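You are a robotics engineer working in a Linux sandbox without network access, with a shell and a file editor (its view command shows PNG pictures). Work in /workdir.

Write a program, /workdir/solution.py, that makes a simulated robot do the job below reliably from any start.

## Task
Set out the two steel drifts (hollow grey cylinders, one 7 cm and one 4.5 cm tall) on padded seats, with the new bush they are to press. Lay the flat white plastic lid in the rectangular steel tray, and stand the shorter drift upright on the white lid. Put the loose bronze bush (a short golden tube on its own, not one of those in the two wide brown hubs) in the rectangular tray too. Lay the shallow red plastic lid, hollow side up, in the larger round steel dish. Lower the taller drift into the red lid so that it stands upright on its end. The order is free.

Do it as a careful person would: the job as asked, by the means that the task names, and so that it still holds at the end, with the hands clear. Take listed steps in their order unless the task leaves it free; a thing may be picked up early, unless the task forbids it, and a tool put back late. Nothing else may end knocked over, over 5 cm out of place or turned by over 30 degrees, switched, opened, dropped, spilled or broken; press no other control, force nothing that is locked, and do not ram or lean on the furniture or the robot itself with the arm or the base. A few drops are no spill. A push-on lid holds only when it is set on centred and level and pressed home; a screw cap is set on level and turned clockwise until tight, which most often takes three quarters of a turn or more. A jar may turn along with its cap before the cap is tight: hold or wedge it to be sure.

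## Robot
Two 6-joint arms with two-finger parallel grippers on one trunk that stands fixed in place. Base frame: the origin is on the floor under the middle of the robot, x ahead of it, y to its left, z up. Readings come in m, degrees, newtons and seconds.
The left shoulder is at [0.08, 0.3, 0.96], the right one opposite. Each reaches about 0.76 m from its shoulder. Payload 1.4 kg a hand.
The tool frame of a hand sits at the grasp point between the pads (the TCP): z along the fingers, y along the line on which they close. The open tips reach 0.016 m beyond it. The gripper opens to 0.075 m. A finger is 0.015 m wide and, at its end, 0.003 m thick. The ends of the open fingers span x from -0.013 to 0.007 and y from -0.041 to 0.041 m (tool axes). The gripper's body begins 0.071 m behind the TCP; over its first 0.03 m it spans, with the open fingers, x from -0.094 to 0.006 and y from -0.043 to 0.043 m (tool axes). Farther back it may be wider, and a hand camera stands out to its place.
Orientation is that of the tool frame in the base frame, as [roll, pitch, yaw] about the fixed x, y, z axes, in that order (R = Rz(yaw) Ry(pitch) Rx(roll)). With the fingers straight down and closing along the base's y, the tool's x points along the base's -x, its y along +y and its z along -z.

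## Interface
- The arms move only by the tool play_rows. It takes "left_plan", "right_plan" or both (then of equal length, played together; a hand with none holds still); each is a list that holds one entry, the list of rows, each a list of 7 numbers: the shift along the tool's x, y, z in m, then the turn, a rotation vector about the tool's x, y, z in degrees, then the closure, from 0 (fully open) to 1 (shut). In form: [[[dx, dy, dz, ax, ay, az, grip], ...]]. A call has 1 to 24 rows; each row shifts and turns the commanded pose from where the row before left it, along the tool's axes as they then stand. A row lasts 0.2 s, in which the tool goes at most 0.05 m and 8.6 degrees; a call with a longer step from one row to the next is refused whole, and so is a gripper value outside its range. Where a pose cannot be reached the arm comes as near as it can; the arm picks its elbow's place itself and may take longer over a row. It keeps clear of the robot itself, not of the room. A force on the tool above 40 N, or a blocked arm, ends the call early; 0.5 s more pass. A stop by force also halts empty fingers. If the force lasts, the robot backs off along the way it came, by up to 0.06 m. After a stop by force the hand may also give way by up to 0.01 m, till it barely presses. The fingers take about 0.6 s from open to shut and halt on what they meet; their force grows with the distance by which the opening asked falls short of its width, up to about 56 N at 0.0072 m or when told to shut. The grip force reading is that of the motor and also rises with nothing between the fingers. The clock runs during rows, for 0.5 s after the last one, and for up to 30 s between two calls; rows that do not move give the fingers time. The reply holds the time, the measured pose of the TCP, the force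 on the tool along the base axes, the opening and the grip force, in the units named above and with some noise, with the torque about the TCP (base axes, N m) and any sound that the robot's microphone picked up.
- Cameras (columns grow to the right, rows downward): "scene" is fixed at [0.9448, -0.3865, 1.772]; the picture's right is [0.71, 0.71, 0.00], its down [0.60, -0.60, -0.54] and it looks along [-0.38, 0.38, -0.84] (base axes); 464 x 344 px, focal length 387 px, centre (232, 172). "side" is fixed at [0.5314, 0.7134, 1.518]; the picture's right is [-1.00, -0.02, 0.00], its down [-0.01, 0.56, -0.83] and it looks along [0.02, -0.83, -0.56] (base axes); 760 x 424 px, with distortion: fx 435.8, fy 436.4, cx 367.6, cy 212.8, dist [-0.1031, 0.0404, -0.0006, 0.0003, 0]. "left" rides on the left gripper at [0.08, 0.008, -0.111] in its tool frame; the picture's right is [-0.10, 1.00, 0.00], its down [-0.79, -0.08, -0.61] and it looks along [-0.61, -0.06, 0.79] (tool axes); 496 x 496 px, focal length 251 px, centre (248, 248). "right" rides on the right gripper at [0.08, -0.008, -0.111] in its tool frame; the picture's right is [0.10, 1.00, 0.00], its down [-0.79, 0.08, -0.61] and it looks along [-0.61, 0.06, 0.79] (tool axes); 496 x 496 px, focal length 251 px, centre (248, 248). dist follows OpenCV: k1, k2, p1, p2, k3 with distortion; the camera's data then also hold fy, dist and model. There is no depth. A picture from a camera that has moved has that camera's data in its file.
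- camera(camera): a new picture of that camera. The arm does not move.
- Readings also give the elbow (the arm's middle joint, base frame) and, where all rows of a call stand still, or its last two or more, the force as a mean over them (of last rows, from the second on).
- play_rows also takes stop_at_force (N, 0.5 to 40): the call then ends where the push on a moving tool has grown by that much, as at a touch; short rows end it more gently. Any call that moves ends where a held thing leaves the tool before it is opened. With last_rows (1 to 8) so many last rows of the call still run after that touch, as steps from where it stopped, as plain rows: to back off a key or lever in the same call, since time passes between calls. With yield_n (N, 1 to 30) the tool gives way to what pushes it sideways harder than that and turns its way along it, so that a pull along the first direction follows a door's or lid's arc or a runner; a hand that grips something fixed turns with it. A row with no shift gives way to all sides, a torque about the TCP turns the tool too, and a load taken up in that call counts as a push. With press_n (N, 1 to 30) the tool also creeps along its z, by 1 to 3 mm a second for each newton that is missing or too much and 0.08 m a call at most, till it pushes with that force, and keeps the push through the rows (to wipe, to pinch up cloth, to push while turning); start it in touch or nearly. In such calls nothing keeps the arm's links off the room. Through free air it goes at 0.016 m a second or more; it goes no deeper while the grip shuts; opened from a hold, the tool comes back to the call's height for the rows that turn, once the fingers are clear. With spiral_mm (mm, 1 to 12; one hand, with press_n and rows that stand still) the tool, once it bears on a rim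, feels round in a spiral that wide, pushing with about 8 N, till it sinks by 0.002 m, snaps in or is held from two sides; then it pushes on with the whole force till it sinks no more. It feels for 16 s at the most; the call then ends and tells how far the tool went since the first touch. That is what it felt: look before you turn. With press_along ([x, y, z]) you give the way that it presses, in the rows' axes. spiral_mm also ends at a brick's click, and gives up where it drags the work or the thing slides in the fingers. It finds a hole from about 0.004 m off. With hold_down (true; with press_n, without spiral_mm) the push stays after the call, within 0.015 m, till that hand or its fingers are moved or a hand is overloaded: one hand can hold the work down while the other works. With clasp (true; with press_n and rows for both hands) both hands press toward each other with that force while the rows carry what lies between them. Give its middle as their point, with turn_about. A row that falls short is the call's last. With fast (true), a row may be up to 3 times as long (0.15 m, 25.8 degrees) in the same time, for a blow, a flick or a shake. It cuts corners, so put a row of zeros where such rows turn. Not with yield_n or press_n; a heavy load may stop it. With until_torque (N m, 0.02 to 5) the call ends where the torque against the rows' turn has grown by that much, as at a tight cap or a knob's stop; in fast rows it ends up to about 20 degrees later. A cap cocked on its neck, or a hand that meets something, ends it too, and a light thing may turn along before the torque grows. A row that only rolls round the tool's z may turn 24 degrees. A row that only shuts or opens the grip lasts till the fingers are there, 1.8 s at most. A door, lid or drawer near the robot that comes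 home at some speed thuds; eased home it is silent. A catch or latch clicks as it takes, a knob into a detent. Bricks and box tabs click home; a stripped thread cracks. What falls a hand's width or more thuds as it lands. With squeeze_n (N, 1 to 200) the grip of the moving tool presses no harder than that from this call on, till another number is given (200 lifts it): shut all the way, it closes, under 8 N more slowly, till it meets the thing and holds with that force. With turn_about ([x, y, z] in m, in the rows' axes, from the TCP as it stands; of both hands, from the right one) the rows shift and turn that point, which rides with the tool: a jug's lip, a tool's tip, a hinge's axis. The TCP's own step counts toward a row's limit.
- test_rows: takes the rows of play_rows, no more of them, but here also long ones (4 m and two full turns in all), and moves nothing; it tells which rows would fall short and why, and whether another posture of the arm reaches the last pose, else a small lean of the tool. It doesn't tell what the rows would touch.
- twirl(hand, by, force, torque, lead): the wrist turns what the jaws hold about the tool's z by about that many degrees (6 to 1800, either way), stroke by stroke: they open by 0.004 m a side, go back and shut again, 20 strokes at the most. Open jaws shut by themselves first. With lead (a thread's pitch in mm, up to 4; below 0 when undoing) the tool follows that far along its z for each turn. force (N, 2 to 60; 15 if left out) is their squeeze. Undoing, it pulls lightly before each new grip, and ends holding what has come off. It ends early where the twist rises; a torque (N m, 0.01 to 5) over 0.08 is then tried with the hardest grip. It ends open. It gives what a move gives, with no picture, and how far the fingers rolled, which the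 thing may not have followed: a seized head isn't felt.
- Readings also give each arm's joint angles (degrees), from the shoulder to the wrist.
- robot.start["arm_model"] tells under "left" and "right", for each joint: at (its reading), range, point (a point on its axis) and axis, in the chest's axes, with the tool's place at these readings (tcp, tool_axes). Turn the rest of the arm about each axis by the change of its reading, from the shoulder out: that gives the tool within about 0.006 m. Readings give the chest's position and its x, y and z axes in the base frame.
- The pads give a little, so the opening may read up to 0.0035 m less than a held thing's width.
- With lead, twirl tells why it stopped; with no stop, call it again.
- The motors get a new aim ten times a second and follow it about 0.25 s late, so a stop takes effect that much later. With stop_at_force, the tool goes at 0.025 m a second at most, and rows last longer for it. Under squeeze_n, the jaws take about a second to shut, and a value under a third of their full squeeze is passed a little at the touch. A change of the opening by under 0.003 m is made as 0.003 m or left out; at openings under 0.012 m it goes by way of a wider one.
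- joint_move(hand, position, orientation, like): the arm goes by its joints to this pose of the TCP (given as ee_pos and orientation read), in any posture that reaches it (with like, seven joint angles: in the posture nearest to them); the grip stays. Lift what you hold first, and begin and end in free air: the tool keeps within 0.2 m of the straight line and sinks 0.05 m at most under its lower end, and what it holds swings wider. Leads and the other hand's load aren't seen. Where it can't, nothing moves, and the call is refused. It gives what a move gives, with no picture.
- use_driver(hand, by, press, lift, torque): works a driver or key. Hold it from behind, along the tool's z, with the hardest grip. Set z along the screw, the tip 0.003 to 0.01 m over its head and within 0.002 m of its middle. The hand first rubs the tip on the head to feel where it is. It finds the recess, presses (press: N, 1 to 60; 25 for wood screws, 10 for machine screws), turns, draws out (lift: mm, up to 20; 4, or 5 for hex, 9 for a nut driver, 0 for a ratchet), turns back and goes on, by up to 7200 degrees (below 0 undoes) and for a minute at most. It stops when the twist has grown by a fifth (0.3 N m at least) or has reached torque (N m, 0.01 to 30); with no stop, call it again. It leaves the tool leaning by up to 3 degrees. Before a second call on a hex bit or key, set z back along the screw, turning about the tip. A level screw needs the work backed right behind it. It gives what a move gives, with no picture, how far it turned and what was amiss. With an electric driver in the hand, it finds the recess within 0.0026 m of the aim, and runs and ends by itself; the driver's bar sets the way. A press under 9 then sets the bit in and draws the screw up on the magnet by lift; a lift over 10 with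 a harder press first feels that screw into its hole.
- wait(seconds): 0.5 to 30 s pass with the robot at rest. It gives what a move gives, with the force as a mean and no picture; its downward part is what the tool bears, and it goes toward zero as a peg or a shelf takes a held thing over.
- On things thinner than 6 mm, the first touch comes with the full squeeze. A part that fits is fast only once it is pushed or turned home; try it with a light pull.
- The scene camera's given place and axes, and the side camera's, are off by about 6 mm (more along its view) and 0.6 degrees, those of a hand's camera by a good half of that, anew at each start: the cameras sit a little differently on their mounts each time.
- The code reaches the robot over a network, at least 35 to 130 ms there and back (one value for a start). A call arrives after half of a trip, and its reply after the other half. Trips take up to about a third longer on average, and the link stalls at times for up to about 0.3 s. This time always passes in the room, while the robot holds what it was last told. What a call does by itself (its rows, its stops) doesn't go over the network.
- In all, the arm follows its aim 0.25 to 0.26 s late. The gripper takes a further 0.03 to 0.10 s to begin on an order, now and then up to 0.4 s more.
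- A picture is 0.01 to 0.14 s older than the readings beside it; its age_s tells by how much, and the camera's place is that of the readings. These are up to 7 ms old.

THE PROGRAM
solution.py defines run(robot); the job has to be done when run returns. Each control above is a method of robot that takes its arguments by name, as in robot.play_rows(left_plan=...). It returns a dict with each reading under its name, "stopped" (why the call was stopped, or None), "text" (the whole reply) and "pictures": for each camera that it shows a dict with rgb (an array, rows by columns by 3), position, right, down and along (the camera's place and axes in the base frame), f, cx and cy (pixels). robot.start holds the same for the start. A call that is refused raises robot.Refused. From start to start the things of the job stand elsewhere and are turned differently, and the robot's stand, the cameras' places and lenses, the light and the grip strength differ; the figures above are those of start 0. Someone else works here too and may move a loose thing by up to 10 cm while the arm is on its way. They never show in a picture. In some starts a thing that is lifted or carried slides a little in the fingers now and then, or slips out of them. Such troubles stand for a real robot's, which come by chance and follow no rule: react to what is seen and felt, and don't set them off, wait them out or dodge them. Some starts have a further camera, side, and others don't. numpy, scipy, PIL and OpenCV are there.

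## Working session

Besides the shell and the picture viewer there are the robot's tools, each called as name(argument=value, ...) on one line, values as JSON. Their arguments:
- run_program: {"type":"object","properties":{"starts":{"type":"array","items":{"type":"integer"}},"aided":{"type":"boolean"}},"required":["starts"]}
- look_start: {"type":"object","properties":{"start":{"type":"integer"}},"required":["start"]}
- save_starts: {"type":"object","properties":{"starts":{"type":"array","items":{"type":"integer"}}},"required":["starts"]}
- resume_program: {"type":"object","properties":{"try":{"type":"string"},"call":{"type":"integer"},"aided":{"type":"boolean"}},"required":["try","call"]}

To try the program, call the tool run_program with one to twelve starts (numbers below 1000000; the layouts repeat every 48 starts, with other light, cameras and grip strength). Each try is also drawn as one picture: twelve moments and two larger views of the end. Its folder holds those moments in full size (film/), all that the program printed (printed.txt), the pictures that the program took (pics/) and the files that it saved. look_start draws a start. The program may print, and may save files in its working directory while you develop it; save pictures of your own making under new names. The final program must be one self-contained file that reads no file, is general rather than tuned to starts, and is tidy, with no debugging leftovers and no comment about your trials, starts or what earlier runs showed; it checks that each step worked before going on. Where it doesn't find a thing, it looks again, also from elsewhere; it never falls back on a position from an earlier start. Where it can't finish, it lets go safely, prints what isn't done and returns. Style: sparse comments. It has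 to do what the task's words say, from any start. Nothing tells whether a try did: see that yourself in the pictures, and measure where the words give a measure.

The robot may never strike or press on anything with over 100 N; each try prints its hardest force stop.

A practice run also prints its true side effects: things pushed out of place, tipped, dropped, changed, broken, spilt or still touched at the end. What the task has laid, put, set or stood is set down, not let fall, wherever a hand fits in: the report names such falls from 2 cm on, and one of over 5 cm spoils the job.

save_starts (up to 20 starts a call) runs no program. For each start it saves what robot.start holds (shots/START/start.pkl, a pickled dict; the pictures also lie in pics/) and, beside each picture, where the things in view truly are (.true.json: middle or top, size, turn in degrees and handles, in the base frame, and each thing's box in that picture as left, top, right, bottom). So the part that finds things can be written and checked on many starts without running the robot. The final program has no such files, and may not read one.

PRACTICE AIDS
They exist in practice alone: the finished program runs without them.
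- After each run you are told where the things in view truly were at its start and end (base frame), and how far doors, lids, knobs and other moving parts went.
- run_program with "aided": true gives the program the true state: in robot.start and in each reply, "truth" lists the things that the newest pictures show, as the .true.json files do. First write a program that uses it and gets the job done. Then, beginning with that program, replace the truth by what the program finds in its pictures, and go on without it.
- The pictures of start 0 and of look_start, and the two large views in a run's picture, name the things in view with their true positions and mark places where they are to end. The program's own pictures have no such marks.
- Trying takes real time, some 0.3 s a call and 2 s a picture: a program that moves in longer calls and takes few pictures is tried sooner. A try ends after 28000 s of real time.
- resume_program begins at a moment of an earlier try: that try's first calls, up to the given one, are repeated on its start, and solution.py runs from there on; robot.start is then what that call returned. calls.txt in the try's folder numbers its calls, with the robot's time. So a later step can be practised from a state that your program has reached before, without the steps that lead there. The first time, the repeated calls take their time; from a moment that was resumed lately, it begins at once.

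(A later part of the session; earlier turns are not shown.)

```bash
cd /workdir; cat src/a_base.py src/e_arm.py src/f_room.py
```

```text
from collections import Counter, namedtuple
from contextlib import contextmanager
from copy import copy
from functools import lru_cache
from itertools import chain, product

import cv2
import numpy as np
from scipy.linalg import block_diag
from scipy.ndimage import maximum_filter
from scipy.spatial.transform import Rotation

BENCH = 0.9
UP = np.array([0.0, 0.0, 1.0])
LEVEL = np.eye(3)
SIGN = {"left": 1, "right": -1}
CONTAINERS = ("tray", "dish")
SEATS = {"white lid": "tray", "bush": "tray", "short drift": "white lid", "red lid": "dish", "tall drift": "red lid"}

# Arm: upper arm, forearm, wrist link, hand length, TCP offset from the roll axis.
L1, L2, L3, L4, OFFSET = 0.264, 0.2522, 0.0738, 0.1668, 0.0435
ELBOW_ZERO = 13.7
JOINT_RANGE = np.array([[-148, -88, 2, -88, -88, -118], [148, 118, 175, 88, 88, 118]])
MAX_GAP = 0.075


def rot(vector):
    return Rotation.from_rotvec(vector).as_matrix()


def rotvec(matrix):
    return Rotation.from_matrix(matrix).as_rotvec()


def unit(v):
    return v / (np.linalg.norm(v, axis=-1, keepdims=True) + 1e-12)


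def dot(a, b):
    return (a * b).sum(-1)


def first(items):
    return items[0]


def heading(azimuth):
    return np.stack([np.cos(np.radians(azimuth)), np.sin(np.radians(azimuth)), np.zeros(np.shape(azimuth))], -1)


def attitude(azimuth, tilt, roll=0.0):
    """Tool axes for fingers that lean `tilt` degrees from straight down toward `azimuth`."""
    azimuth, tilt, roll = (np.radians(angle)[..., None] for angle in (azimuth, tilt, roll))
    return rot(UP * azimuth) @ rot([0, -1, 0] * tilt) @ np.diag([-1.0, 1.0, -1.0]) @ rot(UP * roll)


def tipped(azimuth, tilt):
    """Axes of a thing whose own axis leans `tilt` degrees from upright toward `azimuth`."""
    return rot(UP * np.radians(azimuth)) @ rot([0, np.radians(tilt), 0])


def tilt_of(R):
    return np.degrees(np.arccos(np.clip(-R[..., 2, 2], -1, 1)))


def arm_base(side):
    return np.array([0.06, 0.3 * SIGN[side], 0.96])


def bearing(side, point):
    way = point - arm_base(side)
    return np.degrees(np.arctan2(way[..., 1], way[..., 0]))


def posture(side, p, R):
    """Joint angles (degrees), stretch left in the arm (m), and the joints' points and axes."""
    x, y, z = np.moveaxis(R, -1, 0)
    wrist = p - L4 * z - OFFSET * x
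    yaw = bearing(side, wrist)
    out, across = heading(yaw), heading(yaw + 90)

    def in_plane(angle):
        return np.sin(angle)[..., None] * out + np.cos(angle)[..., None] * UP

    pitch = np.arctan2(dot(z, out), -z[..., 2])
    swing = np.arcsin(np.clip(dot(z, across), -1, 1))
    shoulder, hinge = arm_base(side) + 0.02 * out, wrist - L3 * in_plane(np.pi - pitch)
    r, h = dot(hinge - shoulder, out), (hinge - shoulder)[..., 2]
    bend = np.arccos(np.clip((r * r + h * h - L1 * L1 - L2 * L2) / (2 * L1 * L2), -1, 1))
    lean = np.arctan2(r, h) - np.arctan2(L2 * np.sin(bend), L1 + L2 * np.cos(bend))
    normal = in_plane(np.pi / 2 - pitch)
    roll = np.arctan2(dot(y, normal), -dot(x, normal))
    angles = np.degrees(np.stack([np.radians(yaw), lean, bend, np.pi - pitch - lean - bend, swing, roll], -1))
    points = np.stack([arm_base(side) + 0 * out, shoulder, shoulder + L1 * in_plane(lean), hinge, wrist, wrist], -2)
    axes = np.stack([UP + 0 * out, across, across, across, normal, z], -2)
    return angles + [0, 0, ELBOW_ZERO, -ELBOW_ZERO, 0, 0], L1 + L2 - np.hypot(r, h), points, axes


def eased(side, p, R):
    """The poses with the fingers turned up as far as it takes to keep the elbow bent and the wrist off its stop."""
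    for _ in range(4):
        angles, slack, _, axes = posture(side, p, R)
        turn = np.maximum((0.005 - slack) / 0.17, np.radians(angles[..., 3] - 83) / 1.5)
        R = rot(-axes[..., 1, :] * np.clip(turn, 0, 0.08)[..., None]) @ R
    return p, R


def swung(side, a, b, step):
    """Poses from a to b, on a straight line for the tool's place and for the wrist's joints."""
    start, end = posture(side, *a)[0], posture(side, *b)[0]
    count = int(max(np.linalg.norm(b[0] - a[0]) / step, np.linalg.norm((end - start)[4:]) / 5, abs(end - start)[0] / 5))
    share = np.linspace(0, 1, count + 2)[:, None]
    angles = start + share * (end - start)
    R = attitude(angles[:, 0], 180 - angles[:, 1:4].sum(1)) @ rot(np.radians(angles[:, 4:5]) * [-1, 0, 0])
    return a[0] + share * (b[0] - a[0]), R @ rot(np.radians(angles[:, 5:]) * UP)


Hold = namedtuple("Hold", "name width frame goals")
BACKLASH = np.radians([0.07, 0.55, 0.15, 0.35, 0.25, 0.28])


def blend(a, b, share):
    return a[0] + share * (b[0] - a[0]), rot(share * rotvec(b[1] @ a[1].T)) @ a[1]


def between(a, b, step):
    count = int(np.ceil(max(np.linalg.norm(b[0] - a[0]) / step, np.linalg.norm(rotvec(b[1] @ a[1].T)) / 0.09, 1)))
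    return [blend(a, b, (k + 1) / count) for k in range(count)]


class Arm:
    """Moves one hand to true poses, working off the sag and friction that its readings show."""

    def __init__(self, robot, world, side):
        self.robot, self.world, self.side = robot, world, side
        self.reply = robot.start
        self.command = self.goal = self.read()
        self.lead = np.zeros(6)
        self.grip = 0.0
        self.holds = None

    def read(self):
        return reading(self.reply, self.side)

    def pose(self):
        return self.world.true_tool(self.side, *self.read())

    @property
    def gap(self):
        return self.reply[self.side + "_finger_gap"]

    def play(self, poses, **options):
        """Send commanded poses as rows; false if the robot stopped early or did not follow."""
        poses = [q for a, b in zip([self.command] + poses, poses) for q in between(a, b, 0.048)]
        for k in range(0, len(poses), 24):
            part = poses[k:k + 24]
            rows = [[*(Q.T @ (p - q)), *np.degrees(rotvec(Q.T @ R)), self.grip] for (q, Q), (p, R) in zip([self.command] + part, part)]
            self.reply = self.robot.play_rows(**{self.side + "_plan": [np.array(rows).tolist()]}, **options)
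            self.command = part[-1]
            if self.reply["stopped"] or np.linalg.norm(self.command[0] - self.read()[0]) > 0.075:
                self.command = self.goal = self.read()
                self.lead = np.zeros(6)
                return False
        return True

    def leading(self, pose):
        """The pose that the motors must aim at for the friction in the joints to leave the tool at this one."""
        _, _, points, axes = posture(self.side, *pose)
        return pose[0] + self.lead @ np.cross(axes, pose[0] - points), rot(self.lead @ axes) @ pose[1]

    def stride(self, pose):
        """Near full stretch the elbow must swing fast, so the tool goes slowly."""
        slack = min(posture(self.side, *q)[1] for q in (pose, self.world.true_tool(self.side, *pose)))
        return 0.003 + 0.3 * max(0, slack)

    def travel(self, start, goals, step, rest):
        p, R = self.leading(start)
        shift, turn = self.command[0] - p, self.command[1] @ R.T
        path, angles, poses = [start], posture(self.side, *start)[0], []
        for a, b in zip([start] + goals, goals):
            for pose in between(a, b, step):
                path += between(path[-1], pose, min(self.stride(path[-1]), self.stride(pose)))
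        for pose in path[1:]:
            before, angles = angles, posture(self.side, *pose)[0]
            self.lead = np.clip(self.lead + 8 * np.radians(angles - before), -BACKLASH, BACKLASH)
            p, R = self.leading(pose)
            poses.append((p + shift, turn @ R))
        self.goal = goals[-1]
        return self.play(list(zip(*eased(self.side, *stacked(poses + poses[-1:] * rest)))))

    def move(self, *poses, step=0.03, tolerance=None):
        """Go through free air along true poses."""
        goals = [self.world.read_tool(self.side, *pose) for pose in poses]
        done = self.travel(self.read(), goals, step, 2 if tolerance else 0)
        for _ in range(4 if tolerance else 0):
            if not done or np.linalg.norm(self.goal[0] - self.read()[0]) < tolerance:
                break
            done = self.travel(self.read(), goals[-1:], step, 1)
        return done

    def push(self, *poses, step=0.005):
        """Go on from the last goal, so that what the hand touches holds it back softly."""
        return self.travel(self.goal, [self.world.read_tool(self.side, *pose) for pose in poses], step, 1)

    def set_gap(self, gap, **options):
        self.grip = float(np.clip(1 - gap / MAX_GAP, 0, 1))
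        return self.play([self.command], **options)


# Sections through the hollow things: (distance beyond the rim, height), from the middle outward.
SECTIONS = {
    "tray": [(-0.2, 0.004), (-0.014, 0.004), (-0.005, 0.056), (0.0, 0.056), (-0.010, 0.0)],
    "dish": [(-0.2, 0.014), (-0.011, 0.014), (-0.002, 0.042), (0.001, 0.042), (-0.005, 0.0)],
    "red lid": [(-0.2, 0.004), (-0.006, 0.004), (-0.002, 0.012), (0.0, 0.012), (-0.003, 0.0)],
}
TIP, HEEL = np.array([[0.006, 0.0, 0.016], [-0.013, 0.0, 0.016]])
ROOM = 0.012


def floor_of(name):
    return SECTIONS[name][0][1] if name in SECTIONS else SHAPES[name][1]


def distance_to(name, b, z):
    """Signed distance to a thing's wall from points that lie b beyond its rim and z over its foot."""
    top = SHAPES[name][1]
    section = np.array(SECTIONS.get(name, [(-0.2, top), (0.0, top), (0.0, 0.0), (-0.2, 0.0)]))
    walls = section[name in SECTIONS:]
    distance = np.full(b.shape, np.inf)
    for (b0, z0), (db, dz) in zip(walls, np.diff(walls, axis=0)):
        t = np.clip(((b - b0) * db + (z - z0) * dz) / (db * db + dz * dz), 0, 1)
        distance = np.minimum(distance, np.hypot(b - b0 - t * db, z - z0 - t * dz))
    foot = np.argmin(section[:, 1])
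    depth = np.interp(b, *section[:foot].T) - z
    inside = (z > -0.002) & (depth > 0.001) & (b < section[foot, 0] * (1 - z / top))
    return np.where(inside, -depth if name in SECTIONS else -distance, distance)


def clearance(world, points, ignore=()):
    """Least distance to the things from each set of points."""
    distance = np.full(points.shape[:-1], 0.03)
    for name in set(world.level) - set(ignore):
        origin, axes = world.frame(name)
        corners = placed((origin, axes), body_points(name))
        near = np.ones(distance.shape, bool)
        for k in range(3):
            near &= (points[..., k] > corners[:, k].min() - 0.03) & (points[..., k] < corners[:, k].max() + 0.03)
        local = (points[near] - origin) @ axes
        distance[near] = np.minimum(distance[near], distance_to(name, beyond_rim(name, local), local[:, 2]))
    return distance.min(-1)


def bench_clearance(world, points):
    ahead, above = world.past_edge(points), points[..., 2] - BENCH
    return np.where(ahead > 0, above, np.hypot(ahead, np.maximum(above, 0))).min(-1)


@lru_cache(maxsize=None)
def hand_points(gap):
    """Points on the fingers, and on the body and camera, in the tool frame."""
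    z = np.linspace(0.016, -0.07, 19)
    back = np.interp(-z, [-0.016, -0.003, 0.031, 0.07], [-0.013, -0.015, -0.038, -0.065])
    thick = np.interp(-z, [-0.016, 0.01, 0.043, 0.055, 0.07], [0.0034, 0.008, 0.021, 0.022, 0.01])
    fingers = [np.column_stack([0.0065 + s * (back - 0.0065), side * (gap / 2 + t * thick), z])
               for side in (-1, 1) for s, t in ((0, 0), (0, 1), (0.5, 1), (1, 0.8), (1, 0))]
    grid = np.mgrid[-0.094:0.006:9j, -0.046:0.046:9j, -0.101:-0.071:3j].reshape(3, -1).T
    box = grid[(abs(grid[:, 0] + 0.044) > 0.045) | (abs(grid[:, 1]) > 0.045)]
    circle = ring("hand", 1.0, 10)[0]
    parts = [box] + [0.033 * circle + [-OFFSET, 0, z] for z in (-0.12, -0.145, -0.17, -0.2)]
    parts += [0.006 * circle[::2, ::-1] + [x, 0, -0.111] for x in np.arange(0.01, 0.07, 0.01)]
    parts += [0.016 * np.roll(circle, k, axis=1) + [0.08, y, -0.111] for k in range(3) for y in (-0.006, 0.006)]
    return np.vstack(fingers), np.vstack(parts)


def swept(gap):
    """Points between the pads, where there must be nothing but the thing to be taken."""
    ways = np.arange(-gap / 2, gap / 2, 0.002)[:, None] * [0, 1, 0]
    return np.vstack([corner + ways for corner in (TIP, HEEL, np.zeros(3))])


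def body_points(name):
    """Points round a thing's foot and top, in its own frame."""
    radius, height, _ = SHAPES[name]
    return np.vstack([ring(name, radius, 16)[0] + z * UP for z in (0, height)])


def placed(pose, points):
    return pose[0][..., None, :] + points @ pose[1].swapaxes(-1, -2)


def reach(arm, pose):
    """How much stretch and joint travel (as a length) the arm has left at true poses."""
    angles, slack, _, _ = posture(arm.side, *arm.world.read_tool(arm.side, *pose))
    travel = np.minimum(angles - JOINT_RANGE[0], JOINT_RANGE[1] - angles).min(-1)
    return np.minimum(np.minimum(slack - 0.001, posture(arm.side, *pose)[1]), 0.003 * (travel - 2))


def raised(arm, pose, height):
    """The pose at another height, drawn back toward the shoulder if the arm would be too stretched there."""
    def slack(p):
        return np.minimum(*(posture(arm.side, *q)[1] for q in ((p, pose[1]), arm.world.read_tool(arm.side, p, pose[1]))))

    p, wanted = pose[0].copy(), np.clip(slack(pose[0]), 0.003, 0.015)
    p[..., 2] = height
    for _ in range(3):
        p = p - np.maximum(0, wanted - slack(p))[..., None] * heading(bearing(arm.side, p))
    return p, pose[1]


def room(world, pose, gap, load=None, ignore=()):
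    """Clearance of the hand and its load (points in the tool frame) at true poses."""
    fingers, body = (placed(pose, points) for points in hand_points(round(gap, 3)))
    pinches = abs(pose[1][..., 2, 1]) > 0.8
    over_bench = np.where(pinches, bench_clearance(world, fingers), fingers[..., 2].min(-1) - BENCH)
    parts = [clearance(world, fingers, ignore), clearance(world, body), bench_clearance(world, body),
             np.where(over_bench < -0.001, -0.03, 0.03)]
    return np.min(parts if load is None else parts + [clearance(world, placed(pose, load), ignore)], 0)


def room_along(world, path, gap, load=None, ignore=()):
    poses = [path[0]] + [pose for a, b in zip(path, path[1:]) for pose in between(a, b, 0.012)]
    return room(world, stacked(poses), gap, load, ignore).min()


def stacked(poses):
    return np.array([p for p, _ in poses]), np.array([R for _, R in poses])
```

```bash
cd /workdir; cat src/i_watch.py; sed -n 1,140p src/d_world.py; cat /tmp/t11.py; cat /tmp/par.sh; cat dev/e11.py
```

```text
# Where a hand looks from: ahead of its start, out from the middle, and its azimuth inward.
VANTAGES = [(0.08, 0.19, 8), (0.14, 0.12, 12), (0.04, 0.3, -4), (0.1, 0.06, 0)]


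def peering(arm, place):
    """The steepest pose over a place that the arm reaches with ease, if there is one."""
    poses = [(np.r_[place[:2], BENCH + 0.14], attitude(bearing(arm.side, place), tilt)) for tilt in range(25, 65, 5)]
    return next((pose for pose in poses if reach(arm, pose) > 0.012), None)


class Setback(Exception):
    """A step did not work; the things must be looked for again."""


class Watcher:
    """Moves the hands through free air and keeps the estimate of the world up to date."""

    def __init__(self, robot):
        self.robot, self.world = robot, World(robot.start)
        self.arms = {side: Arm(robot, self.world, side) for side in SIGN}
        self.home = {side: (arm.pose()[0] + [-0.03, 0, 0.18], attitude(0, 40)) for side, arm in self.arms.items()}
        self.doubts, self.odds, self.dropped = Counter(), Counter(), set()
        self.margin = 0.016

    def note(self, *a):
        pass

    def at_large(self):
        return [name for name in SHAPES if all(not arm.holds or arm.holds.name != name for arm in self.arms.values())]

    def missing(self):
        return [name for name in self.at_large() if name not in self.world.level]

    def load(self, arm):
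        return load_points(arm.holds.name, arm.holds.frame) if arm.holds else None

    def holding(self, arm):
        return arm.holds and 0.8 * arm.holds.width - 0.001 < arm.gap < arm.holds.width + 0.001

    def check_hold(self, arm):
        if arm.holds and not self.holding(arm):
            raise Setback(f"the {arm.holds.name} is not between the fingers")

    def go(self, arm, *poses, **options):
        if not arm.move(*poses, **options):
            raise Setback(f"the {arm.side} hand was stopped ({arm.reply['stopped'] or 'it did not follow'})")
        self.check_hold(arm)

    def cross(self, arm, target):
        """Bring the hand over a pose, nowhere higher than the things on the way require."""
        start, load = arm.pose(), self.load(arm)
        step = 0.015 if arm.holds else 0.025
        p, R = swung(arm.side, start, target, step)
        lowest = (R[:, 2] @ np.vstack(hand_points(MAX_GAP) + ((load,) if arm.holds else ())).T).min(1)
        height, free = np.maximum(p[:, 2], BENCH + 0.12 - lowest), True
        for level in BENCH + np.arange(0.11, 0.075 if self.missing() else 0.015, -0.005):
            trial = np.maximum(p[:, 2], level - lowest)
            free = free & (room(self.world, raised(arm, (p, R), trial), arm.gap, load) > self.margin)
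            height[free] = trial[free]
        apart = np.linalg.norm(p[:, None, :2] - p[:, :2], axis=-1)
        height = (height - np.maximum(apart - step, 0)).max(1)
        self.go(arm, *zip(*raised(arm, (p, R), height)), step=0.031)

    def picture(self, camera):
        """A new view, with the robot and what it holds masked out."""
        view = View(camera, self.robot.camera(camera=camera)["pictures"][camera])
        if camera in SIGN:
            arm = self.arms[camera]
            self.world.mask_hand(view, arm.gap)
            if arm.holds:
                hide(view, self.load(arm), 6)
            return view
        self.world.aim(view, self.world.x)
        ball = 0.04 * np.vstack([np.eye(3), -np.eye(3)])
        for arm in self.arms.values():
            joints = posture(arm.side, *arm.pose())[2][:5]
            joints = np.vstack([joints, placed(arm.pose(), np.array([[-OFFSET, 0, -0.1]]))])
            for part in [np.vstack([a + ball, b + ball]) for a, b in zip(joints, joints[1:])]:
                hide(view, part)
            for part in gripper_parts(arm.gap):
                hide(view, placed(arm.pose(), part))
        return view

    def watch(self, arm):
        return self.world.update(self.picture(arm.side))

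    def confirm(self, arm, *names):
        """Look again, and give up the step if one of these things has gone from its place."""
        for name in names:
            self.world.loosen(name, 0.002)
        odds = self.watch(arm)
        for name in names:
            if odds.get(name, 0) < DOUBT - max(0, self.doubts[name] - 1):
                self.doubts[name] += 1
                raise Setback(f"the {name} is not where it was")

    def rise(self):
        for side, arm in self.arms.items():
            self.go(arm, (self.home[side][0] - 0.09 * UP, attitude(0, 10)), self.home[side])

    def survey(self, vantage):
        """Look at the whole bench with every camera."""
        ahead, out, inward = vantage
        views = []
        for side, arm in self.arms.items():
            place = np.array([self.home[side][0][0] + 0.03 + ahead, out * SIGN[side], BENCH + 0.17])
            self.cross(arm, (place, attitude(-inward * SIGN[side], 35)))
            views.append(self.picture(side))
            for place in self.world.lost_at.values():
                pose = peering(arm, place - (0.11 - ahead / 2) * heading(bearing(side, place)))
                if pose and SIGN[side] * place[1] > -0.2:
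                    self.cross(arm, pose)
                    views.append(self.picture(side))
            self.cross(arm, self.home[side])
            self.world.loosen(side, 0.004)
        views = [self.picture(camera) for camera in self.world.fixed] + views
        for name in self.world.level:
            self.world.loosen(name, 0.002)
        self.odds = take_stock(self.world, views, self.at_large())


CARRIERS = {name: ("tray", "dish", "white lid", "red lid") for name in SHAPES}
CARRIERS.update({"tray": (), "dish": (), "white lid": ("tray", "dish"), "red lid": ("tray", "dish")})
PASSES = [(1.5, 5), (1.0, 3), (1.0, 2)]
# Log odds below which a thing counts as gone: any thing, one that carries another, one that is free to roll.
DOUBT, DOUBT_BURDENED, DOUBT_ROLLING = -0.5, -4.0, 8.0


class World:
    """Gaussian estimate of where the things are and of how far each camera is off."""

    def __init__(self, start):
        self.slot, spread = {}, []
        fixed = [name for name in start["pictures"] if name not in SIGN]
        blocks = [(name, [0.1, 0.1, 0.1]) for name in SHAPES]
        blocks += [(name, [0.006] * 3 + [0.009] * 3) for name in fixed]
        blocks += [(side, [0.008, 0.005, 0.006, *np.radians([0.7, 0.7, 1.5, 3.5, 2.5, 2.5])]) for side in SIGN]
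        for name, sigma in blocks:
            self.slot[name] = slice(len(spread), len(spread) + len(sigma))
            spread += sigma
        self.fixed = fixed
        self.x, self.cov = np.zeros(len(spread)), np.diag(np.square(spread))
        self.level, self.stance, self.lost_at, self.edge, self.backdrop = {}, {}, {}, {}, {}
        self.told_mount, self.mount, self.last_seen = {}, {}, {}
        for side in SIGN:
            view = View(side, start["pictures"][side])
            p, R = reading(start, side)
            self.told_mount[side] = R.T @ (view.told[0] - p), R.T @ view.told[1]
            self.mount[side] = calibrate_mount(view, self.told_mount[side], start[side + "_finger_gap"])

    def frame(self, name, x=None):
        state = (self.x if x is None else x)[self.slot[name]]
        return np.r_[state[:2], self.level[name]], rot(UP * state[2]) @ self.stance[name]

    def place(self, name):
        return self.frame(name)[0]

    def upright(self, name):
        return name in self.level and self.stance[name][2, 2] > 0.99

    def past_edge(self, points):
        y, x = np.transpose(sorted(self.edge.values()) or [(0.0, 0.0)])
        return points[..., 0] - np.interp(points[..., 1], y, x)

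    def surface(self, points, name):
        """Height of what a thing would stand on at these places."""
        height = np.full(points.shape[:-1], BENCH)
        for other in CARRIERS[name]:
            if self.upright(other):
                origin, axes = self.frame(other)
                over = beyond_rim(other, (points - origin) @ axes) < -0.004
                height = np.where(over, np.maximum(height, origin[2] + floor_of(other)), height)
        return height

    def seat(self, name):
        """The thing that this one rests on or in, if any."""
        points = placed(self.frame(name), body_points(name))
        lowest = np.r_[points.mean(0)[:2], points[:, 2].min()]
        for other in filter(self.upright, CARRIERS[name]):
            origin, axes = self.frame(other)
            if abs(lowest[2] - origin[2] - floor_of(other)) < 0.001 and beyond_rim(other, (lowest - origin) @ axes) < 0:
                return other
        return None

    def contents(self, name):
        """A hollow thing and all that is in it."""
        origin, axes = self.frame(name)
        return [name] + [other for other in self.level if name in CARRIERS[other]
                         and beyond_rim(name, (middle(other, self.frame(other)) - origin) @ axes) < 0]

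    def slide(self, name, shift):
        for other in self.contents(name):
            self.x[self.slot[other]][:2] += shift[:2]
            self.loosen(other, 0.005)

    @contextmanager
    def supposing(self, gone=None):
        """Plan for a while on changes that are then undone."""
        kept = self.x.copy(), self.cov.copy(), dict(self.level), dict(self.stance)
        self.level.pop(gone, None)
        yield
        self.x, self.cov, self.level, self.stance = kept

    def assume(self, name, place, axes, sigma):
        """Start the estimate of a thing afresh."""
        s = self.slot[name]
        self.x[s], self.level[name], self.stance[name] = [place[0], place[1], 0], place[2], axes
        self.cov[s, :] = self.cov[:, s] = 0
        self.cov[s, s] = np.diag([sigma ** 2, sigma ** 2, (sigma / 0.1) ** 2])

    def loosen(self, name, sigma):
        """Allow for a thing having been nudged, or for an arm's error having changed."""
        s = self.slot[name]
        spread = [sigma] * 3 + [0] * 3 + [3 * sigma] * 3 if name in SIGN else [sigma, sigma, 8 * sigma]
        self.cov[s, s] += np.diag(np.square(spread))

    def forget(self, name):
        for other in [n for n in self.level if self.seat(n) == name]:
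            self.forget(other)
        if name in self.level:
            self.lost_at.setdefault(name, self.place(name))
            del self.level[name]

    def twist_map(self, side, p, R):
        """Shift and turn of the tool per unit of each of the arm's errors."""
        _, _, points, axes = posture(side, p, R)
        along = np.stack([np.cross(axes[..., 1, :], UP), axes[..., 1, :], axes[..., 0, :]], -2)
        return np.block([[along, 0 * along], [np.cross(axes, p[..., None, :] - points), axes]]).swapaxes(-1, -2)

    def true_tool(self, side, p, R, x=None):
        twist = self.twist_map(side, p, R) @ (self.x if x is None else x)[self.slot[side]]
        return p + twist[:3], rot(twist[3:]) @ R

    def read_tool(self, side, p, R):
        """The reading at which the tool truly has this pose."""
        q, Q = p, R
        for _ in range(3):
            twist = self.twist_map(side, q, Q) @ self.x[self.slot[side]]
            q, Q = p - twist[..., :3], rot(-twist[..., 3:]) @ R
        return q, Q

    def told_tool(self, view):
        offset, axes = self.told_mount[view.name]
        R = view.told[1] @ axes.T
        return view.told[0] - R @ offset, R

    def aim(self, view, x):
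        """Give the view its pose under the state x; return its pivot and twist map."""
        if view.name not in SIGN:
            error = x[self.slot[view.name]]
            view.pose = view.told[0] + error[:3], rot(error[3:]) @ view.told[1]
            return view.pose[0], np.eye(6)
        told = self.told_tool(view)
        p, R = self.true_tool(view.name, *told, x)
        offset, axes = self.mount[view.name]
        view.pose = p + R @ offset, R @ axes
        return p, self.twist_map(view.name, *told)

    def in_sight(self, view, points, name, x=None):
        """Which points of a thing lie before the camera with no other thing in the way."""
        eye = view.pose[0]
# things that fell onto their seats
exec(open('/tmp/t10.py').read().split("if __name__")[0])
_nm=j.next_move
def nm_():
    d=set(j.dropped); o=_nm()
    if d and not j.dropped: return NO_OPTION
    if o.goals: j.dropped.discard(o.name)
    return o
j.next_move=nm_
for s in eval(sys.argv[2])[int(sys.argv[1])::2]:
    rng=np.random.default_rng(s); T=layout(s); t0=time.time(); j.detours.clear(); n=sys.argv[3]
    tr,di=w.place('tray'),w.place('dish')
    done=(('white lid',tr+[.018,.03,0]),)+((('bush',tr+[-.0,-.035,0]),('short drift',tr+[.01,.03,0])) if n=='red lid' else ())
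    for k,p in done: w.assume(k,resting(w,k,p.copy(),LEVEL),LEVEL,.001)
    del w.level[n]
    while True:
        ax=tipped(rng.uniform(0,360),90) if n=='bush' and rng.random()<.5 else LEVEL
        sp=di+heading(rng.uniform(0,360))*rng.uniform(.015,.03) if n=='red lid' else tr+[rng.uniform(-.05,.03),rng.uniform(-.07,.07),0]
        o=resting(w,n,sp.copy(),ax); pts=o+body_points(n)@ax.T
        if clearance(w,pts+.0015*UP)>0: break
    w.assume(n,o,ax,.001); j.dropped={n}; j.pending=lambda:[k for k in Job.pending(j) if k==n] if not j.dropped else Job.pending(j)
    out,ok=sim()
    print('%2d'%s,'OK ' if ok else 'BAD',tr[:2],np.round(sp-(di if n=='red lid' else tr),3)[:2],'lying'*int(ax[2,2]<.5),' | '.join(out),'%.0fs'%(time.time()-t0),flush=True)
#!/bin/bash
export OMP_NUM_THREADS=1; cd /workdir; f=$1; shift
python3 $f 0 "$@" > /tmp/o0.txt 2>&1 & python3 $f 1 "$@" > /tmp/o1.txt 2>&1; wait; cat /tmp/o0.txt /tmp/o1.txt | sort
# drop harness: DROPS = things that are let go once, at a random height/point of their carry
import zlib
_pr=Spy.play_rows; ST={}
def play_rows(s,**k):
    if 'rng' not in ST: ST['rng']=np.random.default_rng(zlib.crc32(s.start['pictures']['scene']['rgb'].tobytes())+SEED); ST['left']=list(DROPS)
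    for side,a in J[0].arms.items():
        key=side+'_plan'
        if key in k and a.holds and a.holds.name in ST['left'] and ST.get('crossing') and len(k[key][0])>8:
            rows=k[key][0]; c=int(ST['rng'].uniform(*SHARE)*len(rows)); ST['left'].remove(a.holds.name)
            rows=[r[:6]+[0.0 if i>=c else r[6]] for i,r in enumerate(rows[:c+3])]+[[0.0]*7]*2
            if len(rows)>24: _pr(s,**{key:[rows[:10]]}); rows=rows[10:]
            r=_pr(s,**{key:[rows]}); r['stopped']='harness drop'; say('DROP',s.n,a.holds.name,np.round(r[side+'_ee_pos'],3))
            r[side+'_finger_gap']=0.0
            return r
    return _pr(s,**k)
Spy.play_rows=play_rows
_cross=Watcher.cross
def cross(s,arm,t):
    ST['crossing']=True
    try: _cross(s,arm,t)
    finally: ST['crossing']=False
Watcher.cross=cross
```

```bash
cd /workdir; cp -r src dev/src_v7; ls runs 2>/dev/null | tail -5; ls; ls -d */* | grep -i 037 | head
```

```text
036_start322
036_start323
037_start316
037_start319
037_start320
dev
pics
runs
shots
solution.py
src
start0
runs/037_start316
runs/037_start319
runs/037_start320
```

```bash
cd /workdir; grep -n "dropped" src/*.py dev/e10.py dev/xl.py /tmp/t9.py /tmp/t10.py /tmp/b2.py /tmp/w3.py dev/replay.py; cat /tmp/t10.py; cat /tmp/w3.py; cat /tmp/w4.py
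```

```text
src/i_watch.py:22:        self.doubts, self.odds, self.dropped = Counter(), Counter(), set()
src/j_moves.py:25:        self.dropped.discard(name)
src/k_job.py:34:        return self.in_place(name) and name not in self.dropped
src/k_job.py:147:        for name in [name for name in self.movable() if name in self.dropped and self.world.seat(name)]:
src/k_job.py:152:                self.dropped.discard(name)
src/k_job.py:202:                self.dropped.add(name)
/tmp/b2.py:15:    j.detours.clear(); j.dropped={nm}; return nm
/tmp/b2.py:18:    o=_nm(); o.goals and j.dropped.discard(o.name); return o
exec(open('/tmp/syn.py').read())
j=Job(Stub(st)); w=j.world; A=j.arms
def sim(maxn=8):
    out=[]; j.stations={}; j.slides.clear()
    for _ in range(maxn):
        if not j.pending():
            for n in j.displaced(): out.append('BACK %.1f'%(1e3*max(j.sliding(n,j.stations[n]+k*unit(w.place(n)-j.stations[n])).score for k in (.01,.025))))
            return out,True
        o=j.next_move()
        if o.score<FEASIBLE: out.append('STUCK %.1f'%(o.score*1e3)); return out,False
        if not o.goals:
            j.slides[o.name]+=1; o.name in CONTAINERS and j.stations.setdefault(o.name,w.place(o.name)); w.slide(o.name,o.way); out.append('SLIDE %s%s %s %.1f'%(o.name,o.arm.side[0],o.way[:2],o.score*1e3)); continue
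        n=o.name; g=o.goals[0](o.arm,n)
        if n=='white lid': spot,ax=min(g.spots,key=first)[1],LEVEL; e=''
        else:
            h0=in_tool(o.way.pose,w.frame(n)); held=squared(n,h0,o.way.width); sk=np.degrees(np.arccos(min(1,h0[1][:,2]@held[1][:,2])))
            for G in o.goals:
                with w.supposing(gone=n): s2,p=plan_set(o.arm,n,held,o.way.width,G(o.arm,n))
                if s2>-.006: break
            o=o._replace(goals=(G,))
            spot=placed(p,load_points(n,held)).mean(0); x,y,z=p[1]@held[1][:,2]; ax=LEVEL if abs(z)>.7 else tipped(np.degrees(np.arctan2(y,x)),90)
            e='/psi%d t%d'%(round(tilt_of(held[1].T)),round(tilt_of(o.way.pose[1])))+(' ends' if o.way.width>2*SHAPES[n][0] else '')+(' sk%d'%sk if sk>1 else '')+(' g' if o.way.gap-o.way.width<.015 else '')
        w.assume(n,resting(w,n,spot,ax),ax,.0005); j.detours[n]+=o.goals[0] is not seat_goal
        out.append('%s%s %s %.1f%s'%(n[:2],o.arm.side[0].upper(),o.goals[0].__name__[:4],o.score*1e3,e))
    return out,False
if __name__=='__main__':
  for s in eval(sys.argv[1]):
    rng=np.random.default_rng(s); T=layout(s); t0=time.time(); j.detours.clear(); n=('short drift','tall drift')[s%2]; home=w.place(n)
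    tr,di=w.place('tray'),w.place('dish')
    for k,p in (('white lid',tr+[.012,.027,0]),('bush',tr+[-.01,-.045,0]),('short drift',tr+[.01,.027,0]),('red lid',di),('tall drift',di)):
        if k!=n: w.assume(k,resting(w,k,p.copy(),LEVEL),LEVEL,.001)
    del w.level[n]
    while True:
        ax=tipped(rng.uniform(0,360),90); end=w.place(SEATS[n]); sp=home+(end-home)*rng.uniform(0,1)+rng.normal(size=3)*.025
        o=resting(w,n,sp,ax); pts=o+np.vstack([body_points(n),body_points(n)*[1,1,0]+[0,0,SHAPES[n][1]/2]])@ax.T
        if clearance(w,pts+.0015*UP)>0 and w.past_edge(sp)>.015 and (sys.argv[2]=='in')==(w.surface(sp,n)>BENCH): break
    w.assume(n,o,ax,.001); F=(np.degrees(np.arctan2(-ax[1,2],-ax[0,2])))
    out,ok=sim()
    print('%2d'%s,'OK ' if ok else 'BAD',n[:2],tr[:2],np.round(sp[:2],2),'F%d'%F,' | '.join(out),'%.0fs'%(time.time()-t0),flush=True)
exec(open('/workdir/dev/replay.py').read())
def job_at(d,n):
    data=pickle.load(open(d+'/log.pkl','rb')); w,views,T=replay(d,n,data=data); take_stock(w,views,list(SHAPES))
    j=Job(Stub(data[0])); j.world=w
    for a in j.arms.values(): a.world=w
    return j
if __name__=='__main__':
  for d in sys.argv[1:]:
    j=job_at(glob.glob('runs/'+d)[0],10); w=j.world; a=j.arms['right']; print(d,w.place('tray'),w.x[w.slot['right']][:3]*1e3,np.degrees(w.x[w.slot['right']][3:]))
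    for dx,dy in ((0,0),(-.03,0),(-.025,-.02)):
      w.x[w.slot['tray']][:2]+=[dx,dy]
      for c,spot in seat_goal(a,'white lid').spots[:2]:
        with w.supposing(gone='white lid'):
            lay=plan_lay(a,pinched(1),Goal([(0,spot)],standing))[0]
            w.assume('white lid',spot+[.004,0,0],LEVEL,.001)
            r=[max(o.score for o in j.carries(n,seat_goal)) for n in ('bush','short drift')]
        print(' ',dx,dy,np.round(spot-w.place('tray'),3),'lay %.1f bush %.1f drift %.1f'%(lay*1e3,r[0]*1e3,r[1]*1e3))
      w.x[w.slot['tray']][:2]-=[dx,dy]
exec(open('/workdir/dev/replay.py').read())
_s=search; F={}
def search(w,views,name):
    r=_s(w,views,name); T=TT[name][3]; good=[f[0] for f in w.finds if np.linalg.norm((f[1]-T)[:2])<.02]; bad=[f for f in w.finds if np.linalg.norm((f[1]-T)[:2])>=.03]
    F[name[:2]]='%.0f/%.0f'%(max(good,default=-99),bad[0][0])+('%s'%np.round(bad[0][1][:2]-TT['tray'][3][:2],2) if bad[0][0]>max(good,default=-99)-8 else '')+'v%d'%len(views); return r
ds=sorted(d for p in sys.argv[2:] for d in glob.glob('runs/'+p+'*'))
for d in ds[int(sys.argv[1])::2]:
    f='/tmp/cs/first_%s.fs'%d[5:]
    if not os.path.exists(f):
        st,LOG,M=pickle.load(open(d+'/log.pkl','rb')); pickle.dump((st,LOG[:4],None),open(f,'wb'))
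    data=pickle.load(open(f,'rb'))
    for side in eval(os.environ.get('SIDE','(True,)')):
        w,views,TT=replay(d,data[1][-1][0],side=side,data=data); w.edge={}; F.clear(); take_stock(w,views,list(SHAPES))
        print(d[5:],'S' if side else '-',' '.join(k+v for k,v in F.items()),flush=True)
```

```bash
cd /workdir; cat src/h_find.py
```

```text
# Tilts of its axis at which a thing may come to rest after a fall.
RESTS = {"white lid": (8, 20, 40, 60), "red lid": (180, 20, 42, 64, 116, 138, 160), "bush": (90,),
         "short drift": (90, 180, 12, 60, 78, 102, 120), "tall drift": (90, 57, 68, 80, 100, 112)}

# Loose things that lie farther from the bench's edge than this are less likely to be the ones meant.
WITHIN_REACH = 0.24


def stances(name, fallen):
    """The (azimuth, tilt) pairs in which a thing is looked for."""
    if name == "tray":
        return [(azimuth, 0) for azimuth in range(-80, 91, 10)]
    turns = {tilt: range(0, 180 if name == "bush" else 360, 12 if 45 < tilt < 135 else 30) for tilt in RESTS.get(name, ())}
    return [(0, 0)] + [(a, tilt) for tilt in turns if fallen for a in (turns[tilt] if tilt < 180 else [0])]


def resting(world, name, spots, axes):
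    """The origins of a thing whose middle is over these spots and whose lowest part rests on something."""
    points = body_points(name) @ axes.T
    low = points[points[:, 2] < points[:, 2].min() + 0.001]
    origins = spots - axes[:, 2] * SHAPES[name][1] / 2
    origins[..., 2] = world.surface(origins + low.mean(0), name) - low[:, 2].min()
    return origins


def vacant(world, name, origins, axes):
    """Where a thing would not run through another, and has something to lean on if it needs that."""
    radius, height, _ = SHAPES[name]
    heights, middles = (body_points(name) @ axes[2]), middle(name, (origins, axes))
    girth, leans = radius if abs(axes[2, 2]) > 0.999 else min(radius, height / 2), 0.05 < abs(axes[2, 2]) < 0.999
    free, propped = world.past_edge(middles) > -0.005, not leans
    for other in filter(world.upright, world.level):
        frame = world.frame(other)
        apart = beyond_rim(other, (middles - frame[0]) @ frame[1])
        low, high = (origins[:, 2] + h - frame[0][2] for h in (heights.min(), heights.max()))
        level = (low < SHAPES[other][1] - 0.001) & (high > 0.001)
        if not leans and name not in CARRIERS[other]:
            free &= ~level | ((abs(apart) if other in CARRIERS[name] else apart) > girth - 0.005)
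        propped |= level & (apart < max(radius, height / 2) + 0.005)
    return free & propped


def untouched(world, view, points, name):
    """Which points a fixed camera shows just as they were before anything was moved."""
    if view.name in SIGN or view.name not in world.backdrop:
        return np.zeros(len(points), bool)
    change = view.smooth - world.backdrop[view.name].smooth
    change = cv2.blur(np.float32(abs(change - np.median(change)).max(2) > 0.05), (7, 7))
    pixels = view.project(points)
    return view.shows(pixels) & world.in_sight(view, points, name) & (view.read(change, pixels) < 0.3)


def unexplained(world, view):
    """The view without the edges that the known things account for."""
    view = copy(view)
    view.hidden = view.hidden.copy()
    for name in world.level:
        points, tangents, _, _ = world.exposed(view, name, *world.frame(name))
        dashes = view.project(points[:, None] + [[-0.005], [0.005]] * tangents[:, None])
        cv2.polylines(view.hidden, list(np.clip(dashes.round(), -3000, 3000).astype(np.int32)), False, 255, 2)
    return view


def odds_map(view, name, origins, axes, step):
    """Rough log odds for a thing at each of many places, lenient where it may be partly hidden."""
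    odds, middles = np.zeros(len(origins)), middle(name, (origins, axes))
    weights, streaks = looks(name, axes) * [1, 1, 1, 1, 1, 1, 0.5], streaked(name, axes)
    ahead = (middles - view.pose[0]) @ view.pose[1][:, 2] > 0.05
    todo = np.flatnonzero(ahead & (abs(view.project(middles) - view.size / 2) < 0.55 * view.size).all(1))
    eyes = (view.pose[0] - origins) @ axes
    todo = todo[np.argsort(unit(eyes[todo])[:, 2])]
    for part in np.array_split(todo, 1 + len(todo) // 400) if len(todo) else ():
        facing = rot(np.arctan2(eyes[part, 1], eyes[part, 0])[:, None] * UP * (name != "tray"))
        points, tangents, outer = contour(name, np.median(np.einsum("ki,kij->kj", eyes[part], facing), 0), streaks)
        few, turned = np.linspace(0, len(points) - 1, 36).astype(int), axes @ facing
        points, tangents = placed((origins[part], turned), points[few]), tangents[few] @ turned.swapaxes(1, 2)
        odds[part] = traits(view, middles[part], points, tangents, outer[few], 0 if streaks else step) @ weights / len(few)
    return odds


def weigh(world, views, name, spot, stance, span):
    """Log odds for a thing near a spot, and the likeliest such spot."""
    axes = tipped(*stance)
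    origin = resting(world, name, spot, axes)
    odds, shifts = zip(*(world.evidence(view, name, origin, axes, span) for view in views))
    return sum(odds), spot + np.average(shifts, 0, np.maximum(odds, 0.01))


def refine(world, views, name, spot, stance):
    """Climb from a rough find to the (log odds, spot, stance) that fits best."""
    best = *weigh(world, views, name, spot, stance, 0.008), stance
    for turn, lean in [(8, 0), (0, 6), (4, 0), (0, 3)] if stance[1] % 180 and best[0] > -3 else ():
        for sign in (1, -1) if turn or stance[1] != 90 else ():
            other = best[2][0] + sign * turn, best[2][1] + sign * lean
            best = max(best, (*weigh(world, views, name, best[1], other, 0.004), other), key=first)
    return (*weigh(world, views, name, best[1], best[2], 0.004), best[2]) if name in world.lost_at else best


def search(world, views, name):
    """The likeliest (log odds, origin, axes) of a thing anywhere on the bench."""
    step = 0.005 if CARRIERS[name] else 0.008
    grid = np.mgrid[0.34:0.85:step, -0.56:0.56:step, 0:1][..., 0]
    spots, views = grid.reshape(3, -1).T, [unexplained(world, view) for view in views]
    lowest, (radius, height, _) = resting(world, name, spots, LEVEL), SHAPES[name]
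    core = lowest + min(radius, height / 2) * UP
    still = np.any([untouched(world, view, core, name) for view in views], 0)
    away = np.linalg.norm((spots - world.lost_at.get(name, spots))[:, :2], axis=1)
    doubt = np.clip(60 * (away - 0.11), 0, 14) + 5 * still * (away > 0.04)
    if world.edge and CARRIERS[name] and name not in world.lost_at:
        doubt += np.clip(100 * (world.past_edge(spots) - WITHIN_REACH), 0, 14)
    probes = 0.7 * radius * heading(np.arange(0, 360, 90)) + np.array([[0.2], [0.7], [0.2], [0.7]]) * height * UP
    sight = np.mean([[world.in_sight(view, lowest + probe, name) for view in views] for probe in probes], 0)
    peaks = {}
    for stance in stances(name, name in world.lost_at):
        axes = tipped(*stance)
        free = ~still & (away < (0.35 if stance[1] == 90 else 0.2)) if stance[1] else away >= 0
        origins = resting(world, name, spots[free], axes)
        keep = vacant(world, name, origins, axes)
        free[free] = keep
        odds = np.zeros((len(views), len(spots)))
        odds[:, free] = [odds_map(view, name, origins[keep], axes, step) for view in views]
        total = maximum_filter((odds * sight).reshape(-1, *grid.shape[1:]), (1, 3, 3)).sum(0)
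        total = np.where(free, cv2.blur(total, (3, 3)).ravel() - doubt, -99).reshape(total.shape)
        tops = np.flatnonzero((total == maximum_filter(total, 7)).ravel() & free)
        peaks.setdefault(stance[1], []).extend((total.flat[k], k, stance) for k in tops)
    finds = [(-99.0, spots[0], (0, 0))]
    for tilt, found in peaks.items():
        for _, k, stance in sorted(found, reverse=True)[:8 if tilt in (0, 90) else 4]:
            odds, spot, stance = refine(world, views, name, spots[k], stance)
            if odds > 0 and away[k] > 0.04 and world.backdrop:
                odds -= max(0, weigh(world, world.backdrop.values(), name, spot, stance, 0.004)[0])
            finds.append((odds - doubt[k] - (tilt > 0) - 2 * (tilt % 90 > 0) - 3 * (tilt > 110), spot, stance))
    world.finds = sorted(finds, key=first, reverse=True)
    odds, spot, stance = max(finds, key=first)
    return odds, resting(world, name, spot, tipped(*stance)), tipped(*stance)


def groove_depth(world, view, name):
    """How much darker a line runs round a drift near its supposed foot than near its top."""
    (origin, axes), (radius, length, _) = world.frame(name), SHAPES[name]
    eye = (view.pose[0] - origin) @ axes
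    around = radius * heading(np.degrees(np.arctan2(eye[1], eye[0])) + np.linspace(-50, 50, 11))
    heights = length * np.array([[0.28], [0.72]]) + np.linspace(-0.005, 0.005, 21)
    points = origin + (around[:, None, None] + heights[..., None] * UP) @ axes.T
    pixels = view.project(points)
    seen = view.shows(pixels) & world.in_sight(view, points.reshape(-1, 3), name).reshape(pixels.shape[:-1])
    light = view.read(view.log, pixels[seen.all((1, 2))]).mean(-1)
    if len(light) < 5:
        return 0.0
    dips = maximum_filter(np.minimum(light[..., :-6], light[..., 6:]) - light[..., 3:-3], (1, 1, 3))
    return np.subtract(*np.median(dips, 0).max(-1))


def introduce(world, name, frame):
    """Enter a thing that was found, and lift onto it whatever stands there."""
    world.assume(name, *frame, 0.008)
    for other in [other for other in world.level if name in CARRIERS[other]]:
        frame = world.frame(other)
        world.level[other] = resting(world, other, middle(other, frame), frame[1])[2]


def take_stock(world, views, names):
    """Bring the named things up to date from a set of pictures; return the log odds of each."""
    x, cov, last_seen, finds = world.x, world.cov.copy(), dict(world.last_seen), {}
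    former, fallen = {name: world.frame(name) for name in world.level}, set(world.lost_at)
    for needed in (1.0, 4.0, 1.0, None):
        world.x, world.cov, world.last_seen = x.copy(), cov.copy(), dict(last_seen)
        for name in [name for name in finds if name in world.level]:
            introduce(world, name, finds[name])
        odds = Counter()
        for view in views:
            odds.update(world.update(view))
        burdened = [world.seat(name) for name in world.level if odds[name] > DOUBT]
        for name in list(world.level):
            rolls = name in former and name not in finds and not world.upright(name) and not world.seat(name)
            if odds[name] < (DOUBT_BURDENED if name in burdened else DOUBT_ROLLING if rolls else DOUBT):
                world.forget(name)
        missing = [name for name in names if name not in world.level]
        usable = [view for view in views if view.aligned]
        if not missing or needed is None:
            break
        if len(usable) == len(world.fixed):
            missing = [name for name in missing if not CARRIERS[name]] or missing
        # What a fallen thing may only be hiding gets a second look at its old place.
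        hidden = [name for name in missing if name in former and fallen]
        for name in [name for name in missing if name not in hidden]:
            found, *frame = search(world, usable, name)
            if found > needed:
                finds[name] = frame
                introduce(world, name, frame)
        for name in hidden:
            finds[name] = former.pop(name)
            introduce(world, name, finds[name])
    for name in [name for name in world.level if "drift" in name]:
        if sum(groove_depth(world, view, name) for view in usable) < -0.3:
            origin, axes = world.frame(name)
            world.assume(name, origin + SHAPES[name][1] * axes[:, 2], axes * [-1, 1, -1], 0.003)
    world.lost_at = {name: place for name, place in world.lost_at.items() if name in missing}
    world.backdrop = world.backdrop or {view.name: view for view in usable}
    return odds
```

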